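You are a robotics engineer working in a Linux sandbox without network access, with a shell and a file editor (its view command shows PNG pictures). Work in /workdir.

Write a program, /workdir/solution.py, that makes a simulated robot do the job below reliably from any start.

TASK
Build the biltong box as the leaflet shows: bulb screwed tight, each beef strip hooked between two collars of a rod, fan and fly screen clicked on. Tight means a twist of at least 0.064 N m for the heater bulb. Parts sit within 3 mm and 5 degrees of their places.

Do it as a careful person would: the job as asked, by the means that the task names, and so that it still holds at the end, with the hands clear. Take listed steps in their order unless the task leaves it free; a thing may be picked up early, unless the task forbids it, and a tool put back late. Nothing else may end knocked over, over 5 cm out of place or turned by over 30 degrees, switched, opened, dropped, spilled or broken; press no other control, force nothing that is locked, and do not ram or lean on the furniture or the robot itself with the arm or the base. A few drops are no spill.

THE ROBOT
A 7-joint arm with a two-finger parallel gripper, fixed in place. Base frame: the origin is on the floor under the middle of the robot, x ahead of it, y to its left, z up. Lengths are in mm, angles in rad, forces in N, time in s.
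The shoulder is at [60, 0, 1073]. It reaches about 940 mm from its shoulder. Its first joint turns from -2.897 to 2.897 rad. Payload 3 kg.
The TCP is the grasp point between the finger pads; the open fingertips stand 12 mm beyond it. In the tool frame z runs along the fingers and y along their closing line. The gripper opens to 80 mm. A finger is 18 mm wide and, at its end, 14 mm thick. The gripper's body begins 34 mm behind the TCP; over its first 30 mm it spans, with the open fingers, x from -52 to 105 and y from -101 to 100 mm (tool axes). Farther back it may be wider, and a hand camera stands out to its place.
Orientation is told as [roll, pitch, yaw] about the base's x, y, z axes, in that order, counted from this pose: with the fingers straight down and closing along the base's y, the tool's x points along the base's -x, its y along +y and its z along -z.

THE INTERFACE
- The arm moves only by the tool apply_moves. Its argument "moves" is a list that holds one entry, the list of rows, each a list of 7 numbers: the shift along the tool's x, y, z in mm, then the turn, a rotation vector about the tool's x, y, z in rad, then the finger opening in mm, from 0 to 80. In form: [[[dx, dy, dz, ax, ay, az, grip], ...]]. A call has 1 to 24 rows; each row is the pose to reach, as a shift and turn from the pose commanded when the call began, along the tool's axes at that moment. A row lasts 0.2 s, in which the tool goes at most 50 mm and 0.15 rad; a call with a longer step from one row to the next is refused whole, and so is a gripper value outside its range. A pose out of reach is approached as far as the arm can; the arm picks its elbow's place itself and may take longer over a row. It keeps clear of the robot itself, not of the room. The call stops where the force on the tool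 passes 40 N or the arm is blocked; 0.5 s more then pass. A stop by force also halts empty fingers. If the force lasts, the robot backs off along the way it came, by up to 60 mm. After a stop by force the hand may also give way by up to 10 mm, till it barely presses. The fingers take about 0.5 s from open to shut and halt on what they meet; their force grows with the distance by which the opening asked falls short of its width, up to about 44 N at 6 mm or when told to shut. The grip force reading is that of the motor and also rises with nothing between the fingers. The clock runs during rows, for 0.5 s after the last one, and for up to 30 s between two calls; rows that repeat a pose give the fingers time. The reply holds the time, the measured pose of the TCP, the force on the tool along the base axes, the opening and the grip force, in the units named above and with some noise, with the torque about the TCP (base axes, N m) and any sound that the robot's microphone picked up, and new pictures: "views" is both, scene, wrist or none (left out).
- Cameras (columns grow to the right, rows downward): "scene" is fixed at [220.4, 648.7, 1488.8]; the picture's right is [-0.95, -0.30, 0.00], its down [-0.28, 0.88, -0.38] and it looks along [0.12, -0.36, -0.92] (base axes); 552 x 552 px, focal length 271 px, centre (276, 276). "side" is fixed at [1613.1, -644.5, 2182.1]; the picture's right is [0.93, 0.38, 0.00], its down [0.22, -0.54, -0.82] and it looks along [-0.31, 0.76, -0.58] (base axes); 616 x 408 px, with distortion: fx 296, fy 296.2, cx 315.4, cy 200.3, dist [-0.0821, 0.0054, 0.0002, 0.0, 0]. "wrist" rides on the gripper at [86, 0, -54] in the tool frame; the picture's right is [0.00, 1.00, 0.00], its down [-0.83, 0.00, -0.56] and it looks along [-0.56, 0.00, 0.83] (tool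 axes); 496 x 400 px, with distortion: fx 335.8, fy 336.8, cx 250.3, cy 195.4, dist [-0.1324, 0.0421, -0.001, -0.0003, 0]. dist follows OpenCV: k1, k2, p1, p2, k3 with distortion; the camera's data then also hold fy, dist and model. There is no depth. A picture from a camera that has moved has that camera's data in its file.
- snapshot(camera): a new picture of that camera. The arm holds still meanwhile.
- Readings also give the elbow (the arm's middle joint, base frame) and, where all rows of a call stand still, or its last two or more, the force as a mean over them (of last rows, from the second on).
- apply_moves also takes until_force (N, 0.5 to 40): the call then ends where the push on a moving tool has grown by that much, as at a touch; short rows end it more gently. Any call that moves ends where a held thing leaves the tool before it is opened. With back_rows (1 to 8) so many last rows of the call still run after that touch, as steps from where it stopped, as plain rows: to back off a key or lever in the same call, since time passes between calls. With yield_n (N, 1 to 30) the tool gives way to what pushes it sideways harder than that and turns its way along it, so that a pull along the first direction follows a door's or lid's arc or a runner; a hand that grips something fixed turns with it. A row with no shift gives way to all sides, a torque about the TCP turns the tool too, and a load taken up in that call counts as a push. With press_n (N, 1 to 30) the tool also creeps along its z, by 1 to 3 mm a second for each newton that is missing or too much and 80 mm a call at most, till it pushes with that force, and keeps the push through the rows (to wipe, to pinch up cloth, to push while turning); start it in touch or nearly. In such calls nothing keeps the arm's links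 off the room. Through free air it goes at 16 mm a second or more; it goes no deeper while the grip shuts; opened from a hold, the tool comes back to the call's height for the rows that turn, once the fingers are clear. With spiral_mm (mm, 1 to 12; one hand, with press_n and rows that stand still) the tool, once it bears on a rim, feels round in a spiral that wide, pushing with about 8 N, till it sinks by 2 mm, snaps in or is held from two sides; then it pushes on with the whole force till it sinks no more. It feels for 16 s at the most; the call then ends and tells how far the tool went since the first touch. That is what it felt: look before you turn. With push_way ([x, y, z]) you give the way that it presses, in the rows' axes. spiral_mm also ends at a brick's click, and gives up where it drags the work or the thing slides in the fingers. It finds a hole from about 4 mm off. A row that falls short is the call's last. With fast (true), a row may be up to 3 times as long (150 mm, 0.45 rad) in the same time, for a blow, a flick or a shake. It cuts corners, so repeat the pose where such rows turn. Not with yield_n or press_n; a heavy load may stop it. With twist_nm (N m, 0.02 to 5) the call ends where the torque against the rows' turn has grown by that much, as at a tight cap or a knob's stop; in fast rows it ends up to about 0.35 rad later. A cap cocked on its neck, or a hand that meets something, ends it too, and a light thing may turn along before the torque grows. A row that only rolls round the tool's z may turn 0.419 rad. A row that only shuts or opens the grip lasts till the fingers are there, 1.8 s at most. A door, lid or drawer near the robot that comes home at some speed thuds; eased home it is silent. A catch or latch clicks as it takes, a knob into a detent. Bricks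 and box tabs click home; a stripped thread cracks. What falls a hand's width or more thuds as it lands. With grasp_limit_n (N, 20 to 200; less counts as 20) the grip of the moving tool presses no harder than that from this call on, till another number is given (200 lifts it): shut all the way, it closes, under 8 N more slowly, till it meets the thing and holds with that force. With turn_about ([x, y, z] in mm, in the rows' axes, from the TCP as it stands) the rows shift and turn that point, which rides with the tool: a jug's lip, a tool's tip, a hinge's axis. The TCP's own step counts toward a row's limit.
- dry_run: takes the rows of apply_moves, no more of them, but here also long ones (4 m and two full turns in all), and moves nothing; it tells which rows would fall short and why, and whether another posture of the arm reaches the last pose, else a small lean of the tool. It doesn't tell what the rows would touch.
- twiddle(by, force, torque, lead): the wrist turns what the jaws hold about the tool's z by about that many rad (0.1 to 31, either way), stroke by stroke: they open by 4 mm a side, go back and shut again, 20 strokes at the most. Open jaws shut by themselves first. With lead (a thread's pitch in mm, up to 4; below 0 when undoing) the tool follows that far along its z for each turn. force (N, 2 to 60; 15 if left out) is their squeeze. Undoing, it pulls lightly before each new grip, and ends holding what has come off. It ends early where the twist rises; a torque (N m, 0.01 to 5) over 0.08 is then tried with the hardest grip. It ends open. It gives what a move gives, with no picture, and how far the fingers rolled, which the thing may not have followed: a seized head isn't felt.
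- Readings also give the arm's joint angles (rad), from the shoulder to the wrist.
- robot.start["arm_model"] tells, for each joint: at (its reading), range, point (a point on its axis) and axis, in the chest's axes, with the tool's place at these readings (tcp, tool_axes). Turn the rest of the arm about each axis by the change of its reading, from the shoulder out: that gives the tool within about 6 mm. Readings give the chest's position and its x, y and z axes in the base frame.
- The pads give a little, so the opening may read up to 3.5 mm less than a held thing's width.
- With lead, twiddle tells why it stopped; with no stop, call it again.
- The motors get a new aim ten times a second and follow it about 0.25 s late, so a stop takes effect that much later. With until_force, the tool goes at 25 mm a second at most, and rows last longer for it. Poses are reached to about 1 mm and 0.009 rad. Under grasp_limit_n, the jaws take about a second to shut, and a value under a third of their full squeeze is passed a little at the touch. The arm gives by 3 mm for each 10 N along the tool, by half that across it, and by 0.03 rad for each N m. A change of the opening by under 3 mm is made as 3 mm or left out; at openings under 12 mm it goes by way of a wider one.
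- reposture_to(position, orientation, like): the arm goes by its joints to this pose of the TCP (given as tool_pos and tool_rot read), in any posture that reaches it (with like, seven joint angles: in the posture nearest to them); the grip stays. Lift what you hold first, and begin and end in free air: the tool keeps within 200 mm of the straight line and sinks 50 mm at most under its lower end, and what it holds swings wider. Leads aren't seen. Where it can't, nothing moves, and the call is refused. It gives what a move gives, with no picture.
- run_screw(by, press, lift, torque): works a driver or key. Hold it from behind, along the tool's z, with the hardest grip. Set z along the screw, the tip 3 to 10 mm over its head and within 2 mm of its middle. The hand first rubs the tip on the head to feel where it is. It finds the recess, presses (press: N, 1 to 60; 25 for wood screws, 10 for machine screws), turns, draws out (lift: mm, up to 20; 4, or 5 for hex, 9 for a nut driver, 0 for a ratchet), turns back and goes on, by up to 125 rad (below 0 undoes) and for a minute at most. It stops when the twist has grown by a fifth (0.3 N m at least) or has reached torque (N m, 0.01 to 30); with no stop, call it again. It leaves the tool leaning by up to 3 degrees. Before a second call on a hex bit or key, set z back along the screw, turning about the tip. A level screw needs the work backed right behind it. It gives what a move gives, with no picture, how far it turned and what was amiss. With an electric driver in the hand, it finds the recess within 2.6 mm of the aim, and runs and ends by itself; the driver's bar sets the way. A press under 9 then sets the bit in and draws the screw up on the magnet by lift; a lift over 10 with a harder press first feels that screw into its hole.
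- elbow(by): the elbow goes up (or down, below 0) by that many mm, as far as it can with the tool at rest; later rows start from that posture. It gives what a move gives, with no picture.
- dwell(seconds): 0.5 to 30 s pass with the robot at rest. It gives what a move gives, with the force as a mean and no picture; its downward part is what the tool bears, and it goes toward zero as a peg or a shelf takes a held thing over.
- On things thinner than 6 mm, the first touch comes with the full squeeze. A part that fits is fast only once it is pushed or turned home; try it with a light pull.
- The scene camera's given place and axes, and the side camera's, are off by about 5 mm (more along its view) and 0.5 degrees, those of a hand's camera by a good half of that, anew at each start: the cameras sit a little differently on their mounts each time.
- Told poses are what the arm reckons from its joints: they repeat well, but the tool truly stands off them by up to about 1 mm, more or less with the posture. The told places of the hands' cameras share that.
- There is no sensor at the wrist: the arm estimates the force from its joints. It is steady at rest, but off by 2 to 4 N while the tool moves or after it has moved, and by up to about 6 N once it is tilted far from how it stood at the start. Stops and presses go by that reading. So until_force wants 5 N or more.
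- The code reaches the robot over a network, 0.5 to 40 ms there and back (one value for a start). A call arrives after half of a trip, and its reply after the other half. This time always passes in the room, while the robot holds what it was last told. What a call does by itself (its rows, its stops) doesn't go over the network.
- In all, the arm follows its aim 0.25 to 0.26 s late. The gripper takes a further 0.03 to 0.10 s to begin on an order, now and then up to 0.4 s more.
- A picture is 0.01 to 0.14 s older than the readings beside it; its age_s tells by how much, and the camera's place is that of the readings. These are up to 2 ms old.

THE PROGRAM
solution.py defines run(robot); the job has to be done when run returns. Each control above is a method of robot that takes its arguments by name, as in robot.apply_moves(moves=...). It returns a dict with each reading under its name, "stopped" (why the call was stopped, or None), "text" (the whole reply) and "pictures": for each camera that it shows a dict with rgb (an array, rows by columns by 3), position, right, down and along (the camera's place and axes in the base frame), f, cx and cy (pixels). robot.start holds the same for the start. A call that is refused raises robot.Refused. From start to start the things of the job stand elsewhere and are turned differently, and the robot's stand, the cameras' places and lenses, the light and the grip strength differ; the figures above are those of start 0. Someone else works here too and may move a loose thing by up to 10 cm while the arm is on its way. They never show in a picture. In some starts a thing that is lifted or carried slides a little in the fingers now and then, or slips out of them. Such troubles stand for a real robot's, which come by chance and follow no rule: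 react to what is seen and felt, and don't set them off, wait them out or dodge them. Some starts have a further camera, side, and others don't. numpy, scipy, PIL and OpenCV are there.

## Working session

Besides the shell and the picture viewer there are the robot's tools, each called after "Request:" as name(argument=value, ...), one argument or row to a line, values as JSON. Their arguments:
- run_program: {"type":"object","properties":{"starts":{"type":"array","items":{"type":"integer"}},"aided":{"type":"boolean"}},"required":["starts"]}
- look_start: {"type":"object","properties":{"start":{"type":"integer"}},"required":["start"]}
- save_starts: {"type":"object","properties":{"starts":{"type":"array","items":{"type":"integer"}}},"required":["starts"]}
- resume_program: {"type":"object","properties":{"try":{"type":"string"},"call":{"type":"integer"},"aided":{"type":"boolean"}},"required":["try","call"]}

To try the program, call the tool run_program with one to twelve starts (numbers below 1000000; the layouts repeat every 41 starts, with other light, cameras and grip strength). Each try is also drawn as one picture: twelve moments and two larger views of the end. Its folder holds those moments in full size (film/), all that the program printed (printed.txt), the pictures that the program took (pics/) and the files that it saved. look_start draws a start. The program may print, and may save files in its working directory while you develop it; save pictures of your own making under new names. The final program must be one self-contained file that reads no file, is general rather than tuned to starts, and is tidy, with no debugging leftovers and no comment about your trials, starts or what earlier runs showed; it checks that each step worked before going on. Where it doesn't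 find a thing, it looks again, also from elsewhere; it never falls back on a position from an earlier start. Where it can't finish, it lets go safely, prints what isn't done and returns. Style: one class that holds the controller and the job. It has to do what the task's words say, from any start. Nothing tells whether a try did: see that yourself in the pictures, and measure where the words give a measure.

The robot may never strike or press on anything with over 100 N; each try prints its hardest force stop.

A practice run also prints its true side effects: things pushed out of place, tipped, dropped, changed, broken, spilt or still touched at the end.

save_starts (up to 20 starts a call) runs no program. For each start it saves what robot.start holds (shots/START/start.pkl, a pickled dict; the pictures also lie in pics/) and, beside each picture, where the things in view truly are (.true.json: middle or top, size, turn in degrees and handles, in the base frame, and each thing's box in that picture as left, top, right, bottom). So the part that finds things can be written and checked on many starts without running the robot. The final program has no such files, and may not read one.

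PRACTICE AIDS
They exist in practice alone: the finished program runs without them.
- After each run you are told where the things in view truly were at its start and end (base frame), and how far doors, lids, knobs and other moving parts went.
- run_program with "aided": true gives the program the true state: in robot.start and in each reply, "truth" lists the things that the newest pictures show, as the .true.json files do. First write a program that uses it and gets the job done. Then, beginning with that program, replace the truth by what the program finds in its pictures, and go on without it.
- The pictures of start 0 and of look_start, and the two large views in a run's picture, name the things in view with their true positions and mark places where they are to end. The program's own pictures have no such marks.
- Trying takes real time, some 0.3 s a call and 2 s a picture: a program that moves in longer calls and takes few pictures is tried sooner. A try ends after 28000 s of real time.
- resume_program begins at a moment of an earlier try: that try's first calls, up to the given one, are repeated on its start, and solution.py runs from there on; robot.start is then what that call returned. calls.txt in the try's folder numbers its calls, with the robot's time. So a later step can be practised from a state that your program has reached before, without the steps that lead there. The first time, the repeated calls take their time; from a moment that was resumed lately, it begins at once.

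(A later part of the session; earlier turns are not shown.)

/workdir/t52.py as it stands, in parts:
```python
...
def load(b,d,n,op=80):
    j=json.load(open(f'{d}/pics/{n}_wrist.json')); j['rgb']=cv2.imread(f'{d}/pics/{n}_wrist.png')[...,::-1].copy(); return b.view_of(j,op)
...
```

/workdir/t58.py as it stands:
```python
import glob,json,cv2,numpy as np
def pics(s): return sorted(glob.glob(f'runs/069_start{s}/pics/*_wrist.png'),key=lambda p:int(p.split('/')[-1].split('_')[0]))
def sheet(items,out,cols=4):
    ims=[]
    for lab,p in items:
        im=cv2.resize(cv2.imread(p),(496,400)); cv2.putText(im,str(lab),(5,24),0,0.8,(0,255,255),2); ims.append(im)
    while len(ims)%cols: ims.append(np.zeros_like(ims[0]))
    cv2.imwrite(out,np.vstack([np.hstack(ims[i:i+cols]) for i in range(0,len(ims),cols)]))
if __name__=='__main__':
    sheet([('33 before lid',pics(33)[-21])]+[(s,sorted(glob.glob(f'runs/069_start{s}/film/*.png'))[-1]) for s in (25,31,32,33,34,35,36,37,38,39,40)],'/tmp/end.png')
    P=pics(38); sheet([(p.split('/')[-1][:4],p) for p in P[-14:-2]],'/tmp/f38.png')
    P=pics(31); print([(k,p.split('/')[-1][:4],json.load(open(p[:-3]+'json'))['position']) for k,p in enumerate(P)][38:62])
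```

```bash
cd /workdir; sed -i 's/069_start/07*_start/' t58.py; tail -75 runs/070_start106/calls.txt | tr '\n' ';'; python3 - <<'E'
from t58 import *
P=pics(106); print([(p.split('/')[-1][:3],json.load(open(p[:-3]+'json'))['position'],json.load(open(p[:-3]+'json'))['along']) for p in P[-12:]])
sheet([(p.split('/')[-1][:4],p) for p in P[-12:]],'/tmp/f106.png')
E
```

```text
285 618.9 s apply_moves;286 621.9 s apply_moves;287 622.9 s apply_moves;288 622.9 s snapshot;289 624.5 s apply_moves;290 625.3 s apply_moves;291 626.2 s apply_moves;292 626.3 s snapshot;293 628.0 s apply_moves;294 632.8 s apply_moves;295 637.5 s apply_moves;296 640.9 s apply_moves;297 641.8 s apply_moves;298 643.2 s apply_moves;299 644.1 s apply_moves;300 645.0 s apply_moves;301 645.1 s snapshot;302 646.9 s apply_moves;303 649.3 s apply_moves;304 650.2 s apply_moves;305 650.3 s snapshot;306 651.8 s apply_moves;307 657.5 s apply_moves;308 658.7 s apply_moves;309 660.0 s apply_moves;310 662.8 s apply_moves;311 663.7 s apply_moves;312 663.8 s snapshot;313 665.6 s apply_moves;314 666.4 s apply_moves;315 667.3 s apply_moves;316 667.4 s snapshot;317 669.1 s apply_moves;318 673.9 s apply_moves;319 678.6 s apply_moves;320 681.9 s apply_moves;321 683.0 s apply_moves;322 684.2 s apply_moves;323 685.6 s apply_moves;324 686.6 s apply_moves;325 686.6 s snapshot;326 690.8 s apply_moves;327 691.8 s apply_moves;328 691.8 s snapshot;329 693.4 s apply_moves;330 694.3 s apply_moves;331 694.4 s snapshot;332 695.7 s apply_moves;333 696.7 s apply_moves;334 696.7 s snapshot;335 698.8 s apply_moves;336 700.1 s reposture_to;337 700.9 s apply_moves;338 701.9 s apply_moves;339 701.9 s snapshot;340 703.6 s apply_moves;341 704.6 s apply_moves;342 704.6 s snapshot;343 715.4 s apply_moves;344 716.7 s reposture_to;345 719.1 s apply_moves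;346 723.3 s apply_moves;347 727.0 s apply_moves;348 729.4 s apply_moves;349 733.5 s apply_moves;350 737.3 s apply_moves;351 739.3 s apply_moves;352 742.8 s apply_moves;353 746.5 s apply_moves;354 749.0 s apply_moves;355 753.1 s apply_moves;356 756.7 s apply_moves;357 759.1 s apply_moves;358 763.2 s apply_moves;359 763.9 s apply_moves;[('329', [572.6, 227.0, 1125.2], [-0.3243, 0.4589, -0.8271]), ('333', [518.8, 261.6, 1057.3], [-0.4665, 0.3639, -0.8063]), ('343', [526.3, 266.6, 1093.4], [-0.4671, 0.3653, -0.8053]), ('347', [385.5, 150.0, 947.1], [-0.3399, 0.4558, -0.8226]), ('355', [573.5, 226.7, 1125.1], [-0.3283, 0.4584, -0.8259]), ('359', [542.9, 280.2, 1059.1], [-0.3959, 0.4078, -0.8227]), ('368', [546.4, 282.7, 1095.1], [-0.3934, 0.4106, -0.8225]), ('371', [398.4, 40.4, 1209.1], [0.4051, 0.0524, -0.9128]), ('374', [294.0, 88.6, 1209.2], [0.3753, 0.1457, -0.9154]), ('377', [238.4, 143.6, 1209.7], [0.3188, 0.2574, -0.9122]), ('383', [175.5, 298.1, 1208.9], [0.1439, 0.3811, -0.9133]), ('386', [307.1, 411.5, 1209.9], [0.2093, 0.3492, -0.9133])]
```

View /tmp/f106.png

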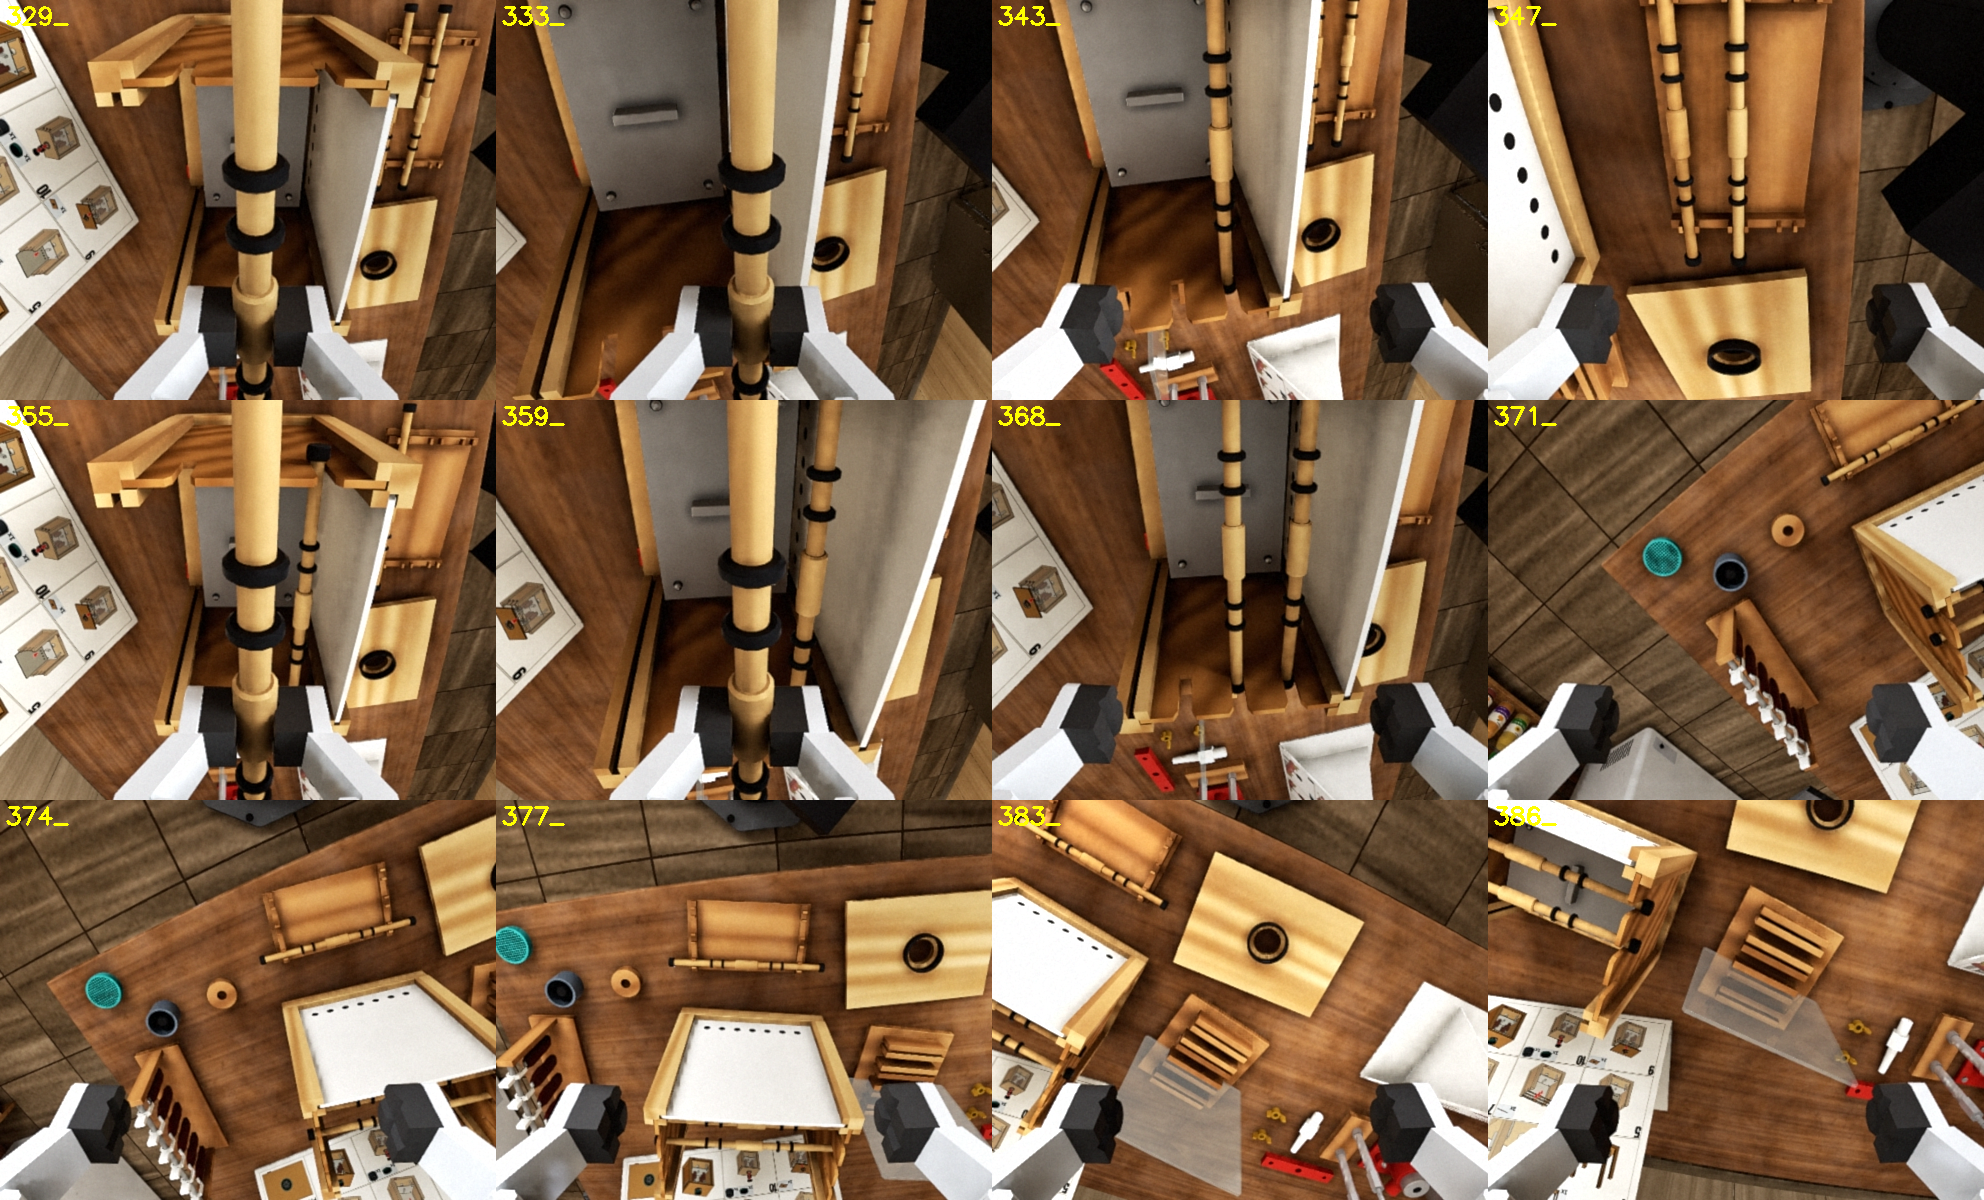

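View /workdir/runs/070_start106/film.png

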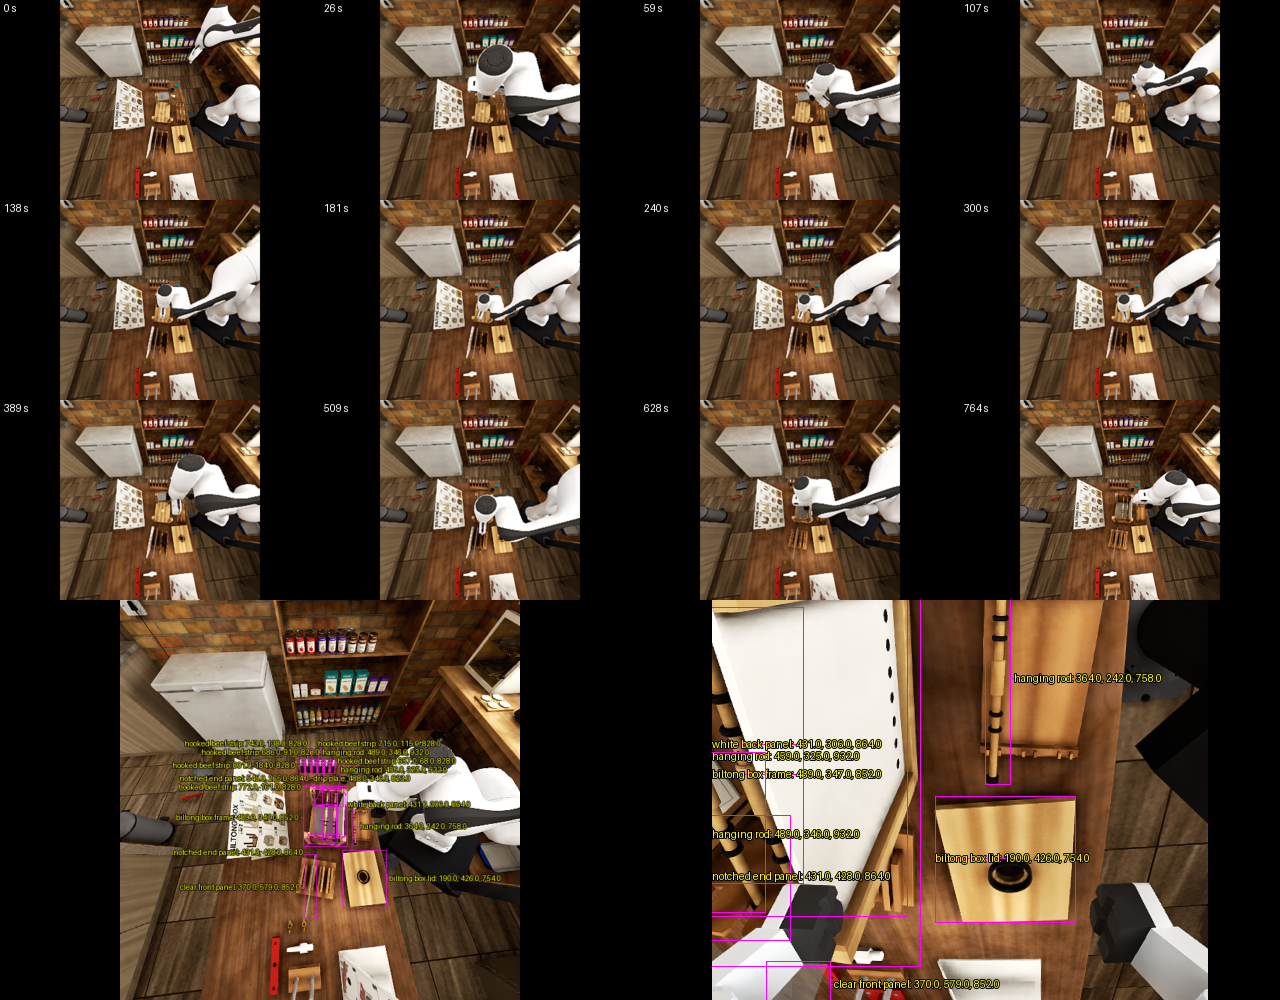

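Request:
save_starts(
  starts=[106,100,25,104,109,111,37],
)

```text
shots/106: start.pkl, pics/000_scene.true.json, pics/000_wrist.true.json, pics/000_side.true.json
shots/100: start.pkl, pics/000_scene.true.json, pics/000_wrist.true.json, pics/000_side.true.json
shots/25: start.pkl, pics/000_scene.true.json, pics/000_wrist.true.json
shots/104: start.pkl, pics/000_scene.true.json, pics/000_wrist.true.json
shots/109: start.pkl, pics/000_scene.true.json, pics/000_wrist.true.json
shots/111: start.pkl, pics/000_scene.true.json, pics/000_wrist.true.json, pics/000_side.true.json
shots/37: start.pkl, pics/000_scene.true.json, pics/000_wrist.true.json
```

```bash
cd /workdir; sed -n '/def overview/,/def meat_in/p' src/50_find.py; sed -n '/def locate_panel/,/def stock_rack/p' src/70_job.py; python3 - <<'E'
from t58 import *
P=pics(100); print([(k,p.split('/')[-1][:3],json.load(open(p[:-3]+'json'))['position']) for k,p in enumerate(P)][20:75])
E
awk '$1>=150 && $1<=420' runs/070_start100/calls.txt | awk '{printf "%s:%s%s ",$1,$2,($4=="apply_moves"?"":"("$4")")}'
```

```text
    def overview(self, shift_by=0.0):
        """Pictures of the table round the frame."""
        frame, views = self.place["frame"], []
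        for turn, farther in ((-32, -20), (-18, -110), (0, -130), (30, -40), (20, 120)):
            azimuth = min(self.azimuth(frame[:3, 3]) + (turn + shift_by) * DEG, 88 * DEG)
            views += self.look(self.polar(azimuth, self.distance(frame) + farther, 40), 470, azimuth, 66 * DEG)
        return views

    def note(self, name, found):
        """Keeps the place of a thing, and that of its holder."""
        where = found[0]
        if name in self.place and self.shapes[name]["period"] == np.pi:
            where = max(either_way(where), key=lambda p: p[:3, 0] @ self.place[name][:3, 0])
        elif name == "stand":
            where = max(either_way(where), key=lambda p: self.distance(p @ shift(x=1)))
        if name == "bulb":
            self.place.setdefault("holder", where)
        if name == "rod" and (len(found) > len(self.spare_rods) or "cradle" not in self.place):
            cradle = self.place["cradle"] = pose(np.mean(found, axis=0)[:3, 3], where[:3, :3])
            where, *others = sorted(found, key=lambda rod: -apart(rod, self.place["frame"]))
            self.spare_rods = [inverse(cradle) @ rod for rod in others]
        self.place[name] = where

    def survey(self):
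        """Finds the frame and all the parts."""
        far, close = self.find_frame()
        self.face_front(far + close)
        self.left["frame"], self.homes["frame"] = self.place["frame"], [self.place["frame"]]
        views = far + self.overview()
        names = ("bulb", "plate", "rack", "rod", "stand", "lid", "fan", "screen")
        for name in names:
            found = self.spot(name, views, self.place["frame"][:3, 3], 480)
            if found:
                self.note(name, found)
        for name in names:
            if name not in self.place:
                self.search(name)

    def search(self, name):
        """Looks for a thing round its last place, where it may also lie on something, then all over the table."""
        last, views = self.place.get(name), []
        flat = [0.0] + [6.7 - ROD_HEIGHT] * (name == "rod")
        for turns in [(-25, 30), (80, -75)] * (last is not None):
            middle, raised = carry(last, np.mean(self.bulk[name], axis=(0, 1))), last[2, 3] - TABLE
            for turn in turns:
                views += self.look(middle, 400, self.azimuth(middle) + turn * DEG, 70 * DEG)
            found = self.spot(name, views, middle, 170, flat + [raised] * bool(raised > 5))
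            if not found and name in WATCHED:
                found = self.spot(name, views, middle, 170, (0, 12, 26, 50, 78), (30, 30, 12, 0.15, 0.15, 0.3))
            if found:
                return self.note(name, found)
        for turn, leeway in ((0, 0.04), (14, 0.09), (-14, 0.14)):
            found = self.spot(name, self.overview(turn), self.place["frame"][:3, 3], 520, flat, leeway=leeway)
            if found:
                return self.note(name, found)
        raise RuntimeError(f"the {name} was not found")

    def meat_in(self, view, hanging):
    def locate_panel(self, name, slot):
        """The pose of a panel in the rack."""
        self.grip = 80.0
        for _ in range(3):
            rack = self.place["rack"]
            top = carry(rack, (0, slot, 170))
            views = self.look(top, 300, yaw_of(rack) + 90 * DEG, 55 * DEG)
            views += self.look(top, 230, self.azimuth(top) + wrap(yaw_of(rack) - self.azimuth(top), np.pi), 65 * DEG)
            seen, share = self.refit("rack", rack, views)
            if share < ENOUGH["rack"]:
                self.search("rack")
                continue
            self.place["rack"] = seen
            for along in (0, 7, -7):
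                guesses = (seen @ shift(along, slot) @ spin(X, lean, 12 * Z) for lean in (0, -0.03, 0.03))
                where, share = best_of(self.refit(name, guess, views, (10, 2, 0, 0.03, 0, 0.02)) for guess in guesses)
                if share >= ENOUGH[name]:
                    return where
        raise RuntimeError(f"the {name} panel was not found")

    def panel_ways(self, kind, where, grasps):
        """The costs of taking a panel straight to its seat, and by way of the rack's nearest slot."""
        where = self.on_table(where) @ SAG
        straight = self.best_grasp(kind, where, grasps, 18)[0]
        if straight < REGRASP:
            return straight, np.inf
        nearest = self.best_grasp(kind, self.place["rack"] @ shift(y=NEAR_SLOT) @ SAG, grasps, 18)[0]
        return straight, REGRASP + nearest + self.best_grasp(kind, where, GRASPS[kind], 18)[0]

    def rack_trouble(self, panels, grasps, rack):
        """How hard it is to get at these panels with the rack at this pose."""
        total = 0.0
        for (kind, slot, _), options in sorted(zip(panels, grasps), key=lambda pair: -pair[0][1]):
            if total < np.inf:
                total += min(self.panel_ways(kind, rack @ shift(y=slot), options))
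        return total

    def clear_way_for_rack(self, trouble):
        """Slides the lid aside if it stands where the rack is badly needed. Gives the pose for the rack, or None."""
        least, goal = self.plan_shove("rack", trouble)
        ideal, wanted = self.plan_shove("rack", trouble, ("lid",)) if least > 70 else (least, goal)
        if ideal < least - 25 and wanted is not None:
            swept = self.footprint("rack", wanted, between(self.place["rack"], wanted, 0.5))
            lid = self.locate_lid()
            aside = self.plan_shove("lid", lambda _: 10 * max(0.0, 8 - self.gap(swept, self.place.keys() - {"lid"})))[1]
            if aside is not None:
                self.shove("lid", aside, "lid", lid)
                goal = self.plan_shove("rack", trouble)[1]
        return goal

    def ease_out(self, slot):
        """Starts the held panel out of its slot, leaning toward the rack's middle so that it cannot jam there."""
        start, bearing = self.aim, self.force[2]
        self.origin = self.on_table(self.origin) @ spin(X, 0.015 * np.sign(slot), 12 * Z)
        self.go(*(self.holding_at(self.origin @ shift(z=rise)) for rise in (2, 4, 22)), step=6)
        self.trace("weight", self.force[2] - bearing)
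        if self.force[2] < bearing - 5:
            views = [self.picture()]
            stayed, lifted = (self.fit(self.shapes["rack"], shift(z=rise) @ self.place["rack"], views,
                                       (5, 5, 2, 0.03, 0, 0.03), 8)[1] for rise in (0, 22))
            self.trace("eased", stayed, lifted)
            if lifted > stayed:
                self.feel(start, 12, 3)
                self.release(18)
                raise RuntimeError("the rack came up with the panel")

    def take_panel(self, index):
        """Draws a panel out of the rack, which is first slid within reach. False if it must be taken anew."""
        (name, slot, _), *rest = panels = self.panels[index:]
        self.place.pop(name, None)
        self.stock_rack(panels)
        grasps = [self.seated(kind, either_way(side), 16) for kind, _, side in panels]
        for chances in (2, 1, 0):
            where = self.locate_panel(name, slot)
            goal = self.clear_way_for_rack(partial(self.rack_trouble, panels, grasps)) if chances else None
            if goal is None:
                break
            handles = [(name, where)] + [(kind, self.place["rack"] @ shift(y=y) @ SAG) for kind, y, _ in rest]
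            usable = [h for h in handles if self.best_grasp(*h, GRASPS[h[0]], 18)[0] < np.inf]
            self.shove("rack", goal, *(usable + handles)[0])
        straight, detour = self.panel_ways(name, where, grasps[0])
        grasp = self.choose(name, self.on_table(where) @ SAG, grasps[0] if straight <= detour else GRASPS[name], 18)
        self.travel(shift(z=33) @ where @ grasp)
        if not self.grasp(name, where, grasp):
            raise RuntimeError(f"the {name} panel could not be picked up")
        self.stock_rack(rest)
        self.ease_out(slot)
        way, self.origin = self.way_out_of_rack(), self.place["rack"] @ shift(y=slot)
        self.go(*way)
        return straight <= detour

    def slide_in_panel(self, index):
        """Slides a panel down its grooves in the posts."""
        name, _, side = self.panels[index]
        if not self.take_panel(index):
            self.origin, self.panels[index] = self.place["rack"] @ shift(y=NEAR_SLOT), (name, NEAR_SLOT, side)
            self.put_back()
            self.take_panel(index)
        seat = self.bring(either_way(side), 14, back=70.0)
        self.travel(self.hover(self.holding_at(seat), 228))
        self.slide_down(seat, 200)
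        self.release(16)
        if name == "white":
            self.handles = [(name, side)]
        return self.sits(name)

    def stock_rack(self, panels):
[(20, '089', [547.8, 461.3, 1124.7]), (21, '173', [501.7, 499.8, 974.4]), (22, '176', [354.6, 435.0, 1124.5]), (23, '181', [530.6, 463.2, 965.1]), (24, '192', [132.8, 659.1, 1077.1]), (25, '197', [85.6, 706.7, 922.3]), (26, '208', [517.3, 487.5, 1214.6]), (27, '211', [502.2, 499.4, 1062.2]), (28, '220', [502.4, 498.8, 990.5]), (29, '223', [353.8, 433.2, 1124.5]), (30, '234', [333.3, 408.2, 1124.1]), (31, '237', [200.7, 654.4, 1155.4]), (32, '241', [379.8, 670.8, 1118.3]), (33, '253', [124.5, 705.6, 1156.3]), (34, '256', [311.4, 644.6, 1119.2]), (35, '267', [124.8, 706.1, 1156.1]), (36, '270', [311.9, 644.2, 1118.8]), (37, '281', [537.4, 432.8, 1242.3]), (38, '291', [429.0, 393.7, 1101.3]), (39, '294', [158.5, 705.0, 1155.9]), (40, '297', [345.3, 647.4, 1119.0]), (41, '308', [158.7, 706.9, 1155.4]), (42, '311', [344.4, 646.2, 1118.8]), (43, '322', [158.7, 707.2, 1155.4]), (44, '325', [344.6, 646.0, 1119.3]), (45, '336', [537.6, 432.8, 1246.0]), (46, '347', [565.4, 537.7, 1087.2]), (47, '350', [220.7, 698.8, 1157.6]), (48, '353', [399.4, 629.0, 1118.7]), (49, '364', [220.3, 698.7, 1156.3]), (50, '367', [403.9, 639.3, 1118.9]), (51, '372', [219.7, 698.5, 1156.0]), (52, '375', [403.7, 638.4, 1118.7]), (53, '379', [219.9, 699.4, 1156.0]), (54, '382', [404.3, 638.8, 1118.7]), (55, '387', [219.6, 699.0, 1156.9]), (56, '390', [403.4, 638.7, 1119.0]), (57, '394', [219.8, 698.2, 1155.9]), (58, '397', [403.4, 638.6, 1119.2]), (59, '417', [124.3, 705.2, 1158.1]), (60, '420', [310.7, 644.3, 1120.1]), (61, '431', [316.7, 413.5, 1246.7]), (62, '441', [408.0, 412.6, 1100.5]), (63, '446', [299.5, 335.6, 944.3]), (64, '458', [323.4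, 420.7, 1123.5]), (65, '462', [380.5, 452.0, 1057.4]), (66, '471', [373.0, 457.1, 1093.0]), (67, '476', [282.1, 378.3, 944.0]), (68, '486', [324.3, 420.6, 1124.5]), (69, '490', [384.7, 502.3, 1059.7]), (70, '499', [380.5, 506.1, 1097.5]), (71, '503', [143.7, 508.3, 927.7]), (72, '510', [324.4, 420.0, 1124.0]), (73, '513', [301.5, 450.3, 1037.4]), (74, '523', [295.6, 442.7, 1075.3])]
150:398.9 151:400.1 152:401.4 153:406.1 154:407.3 155:408.7(reposture_to) 156:409.4 157:410.4 158:410.4(snapshot) 159:413.2 160:416.3 161:417.2 162:417.3(snapshot) 163:419.0 164:422.5 165:423.7 166:425.0 167:425.9 168:426.7 169:427.8 170:429.2 171:433.7 172:434.7 173:434.7(snapshot) 174:436.6 175:437.5 176:437.5(snapshot) 177:438.9 178:445.3 179:447.6 180:448.7 181:450.0 182:451.0 183:451.9 184:451.9(snapshot) 185:455.4 186:456.3 187:456.4(snapshot) 188:465.4 189:466.5 190:472.5 191:473.6 192:475.8 193:477.3 194:478.6 195:482.2 196:483.1 197:483.2(snapshot) 198:486.8 199:487.7 200:487.8(snapshot) 201:491.3 202:492.2 203:492.2(snapshot) 204:524.5 205:525.4 206:527.3 207:528.4 208:533.2 209:534.1 210:535.2 211:536.6 212:540.3 213:541.3 214:541.3(snapshot) 215:544.6 216:545.6 217:545.6(snapshot) 218:577.4 219:578.5 220:580.4 221:581.5 222:582.4 223:583.6 224:584.9 225:588.3 226:589.2 227:589.2(snapshot) 228:592.6 229:593.5 230:593.6(snapshot) 231:596.5 232:597.5 233:598.8 234:600.7 235:601.9 236:603.8 237:606.8 238:609.3 239:610.2 240:610.3(snapshot) 241:611.9 242:613.4 243:616.1 244:623.6 245:625.7 246:626.9 247:628.0 248:629.1 249:630.0 250:630.1(snapshot) 251:635.4 252:636.4 253:636.4(snapshot) 254:639.9 255:640.8 256:640.8(snapshot) 257:672.7 258:673.7 259:675.5 260:676.7 261:677.4 262:678.5 263:679.9 264:683.2 265:684.2 266:684.2(snapshot) 267:687.6 268:688.5 269:688.5(snapshot) 270:720.2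 271:721.2 272:723.0 273:724.2 274:724.9 275:726.0 276:727.4 277:730.9 278:731.8 279:731.8(snapshot) 280:735.2 281:736.1 282:736.2(snapshot) 283:738.9 284:740.1(reposture_to) 285:741.1 286:742.4 287:744.2 288:745.2 289:746.9 290:750.0 291:753.1 292:754.8 293:754.9(snapshot) 294:756.5 295:758.0 296:760.7 297:768.3 298:770.9 299:772.0 300:773.3 301:774.3 302:775.2 303:775.2(snapshot) 304:780.1 305:781.0 306:781.0(snapshot) 307:784.2 308:785.2 309:785.2(snapshot) 310:817.5 311:819.3 312:821.1 313:822.2 314:823.0 315:824.1 316:825.5 317:828.8 318:829.8 319:829.8(snapshot) 320:832.9 321:833.9 322:833.9(snapshot) 323:858.0 324:861.6 325:862.6 326:862.6(snapshot) 327:865.9 328:866.9 329:866.9(snapshot) 330:895.8 331:899.3 332:900.2 333:900.2(snapshot) 334:903.4 335:904.4 336:904.4(snapshot) 337:933.3 338:937.0 339:938.0 340:938.0(snapshot) 341:941.2 342:942.1 343:942.1(snapshot) 344:971.1 345:974.6 346:975.6 347:975.6(snapshot) 348:978.7 349:979.7 350:979.7(snapshot) 351:1004.5 352:1005.5 353:1006.8 354:1008.7 355:1009.8 356:1011.6 357:1014.6 358:1015.4 359:1016.6 360:1019.2 361:1021.1 362:1023.6 363:1024.3 364:1027.0 365:1028.1 366:1029.5 367:1033.4 368:1034.3 369:1034.3(snapshot) 370:1037.7 371:1038.6 372:1038.7(snapshot) 373:1057.8 374:1058.8 375:1060.1 376:1062.0 377:1063.1 378:1064.9 379:1068.0 380:1071.5 381:1072.4 382:1072.5(snapshot) 383:1074.7 384:1076.3 385:1079.2 386:1086.7 387:1089.2 388:1090.3 389:1092.4 390:1093.4 391:1094.3 392:1094.3(snapshot) 393:1098.3 394:1099.3(reposture_to) 395:1101.7 396:1102.6 397:1102.6(snapshot) 398:1103.9 399:1109.6 400:1110.8 401:1134.8 402:1136.2 403:1143.0 404:1143.7 405:1146.4(reposture_to) 406:1147.1 407:1148.1 408:1148.1(snapshot) 409:1149.8 410:1150.6 411:1151.5 412:1151.5(snapshot) 413:1153.3 414:1158.0 415:1162.8 416:1166.0 417:1167.2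 418:1168.5 419:1169.4 420:1170.4 
```

```bash
cd /workdir && md5sum solution.py final_v3.py && wc -l src/*.py solution.py && ls -d */ | head -50
```

```text
fffb7068458c0938e7a44c4422485b4e  solution.py
fffb7068458c0938e7a44c4422485b4e  final_v3.py
    35 src/00_head.py
   135 src/10_geom.py
   259 src/20_models.py
   222 src/30_arm.py
   230 src/40_eye.py
   162 src/45_room.py
   286 src/50_find.py
   235 src/60_hand.py
   169 src/65_fallen.py
   378 src/70_job.py
     4 src/90_tmp.py
  2080 solution.py
  4195 total
__pycache__/
pics/
runs/
shots/
src/
src_v1/
src_v10/
src_v11/
src_v2/
src_v3/
src_v4/
src_v5/
src_v6/
src_v7/
src_v8/
src_v9/
start0/
v/
```

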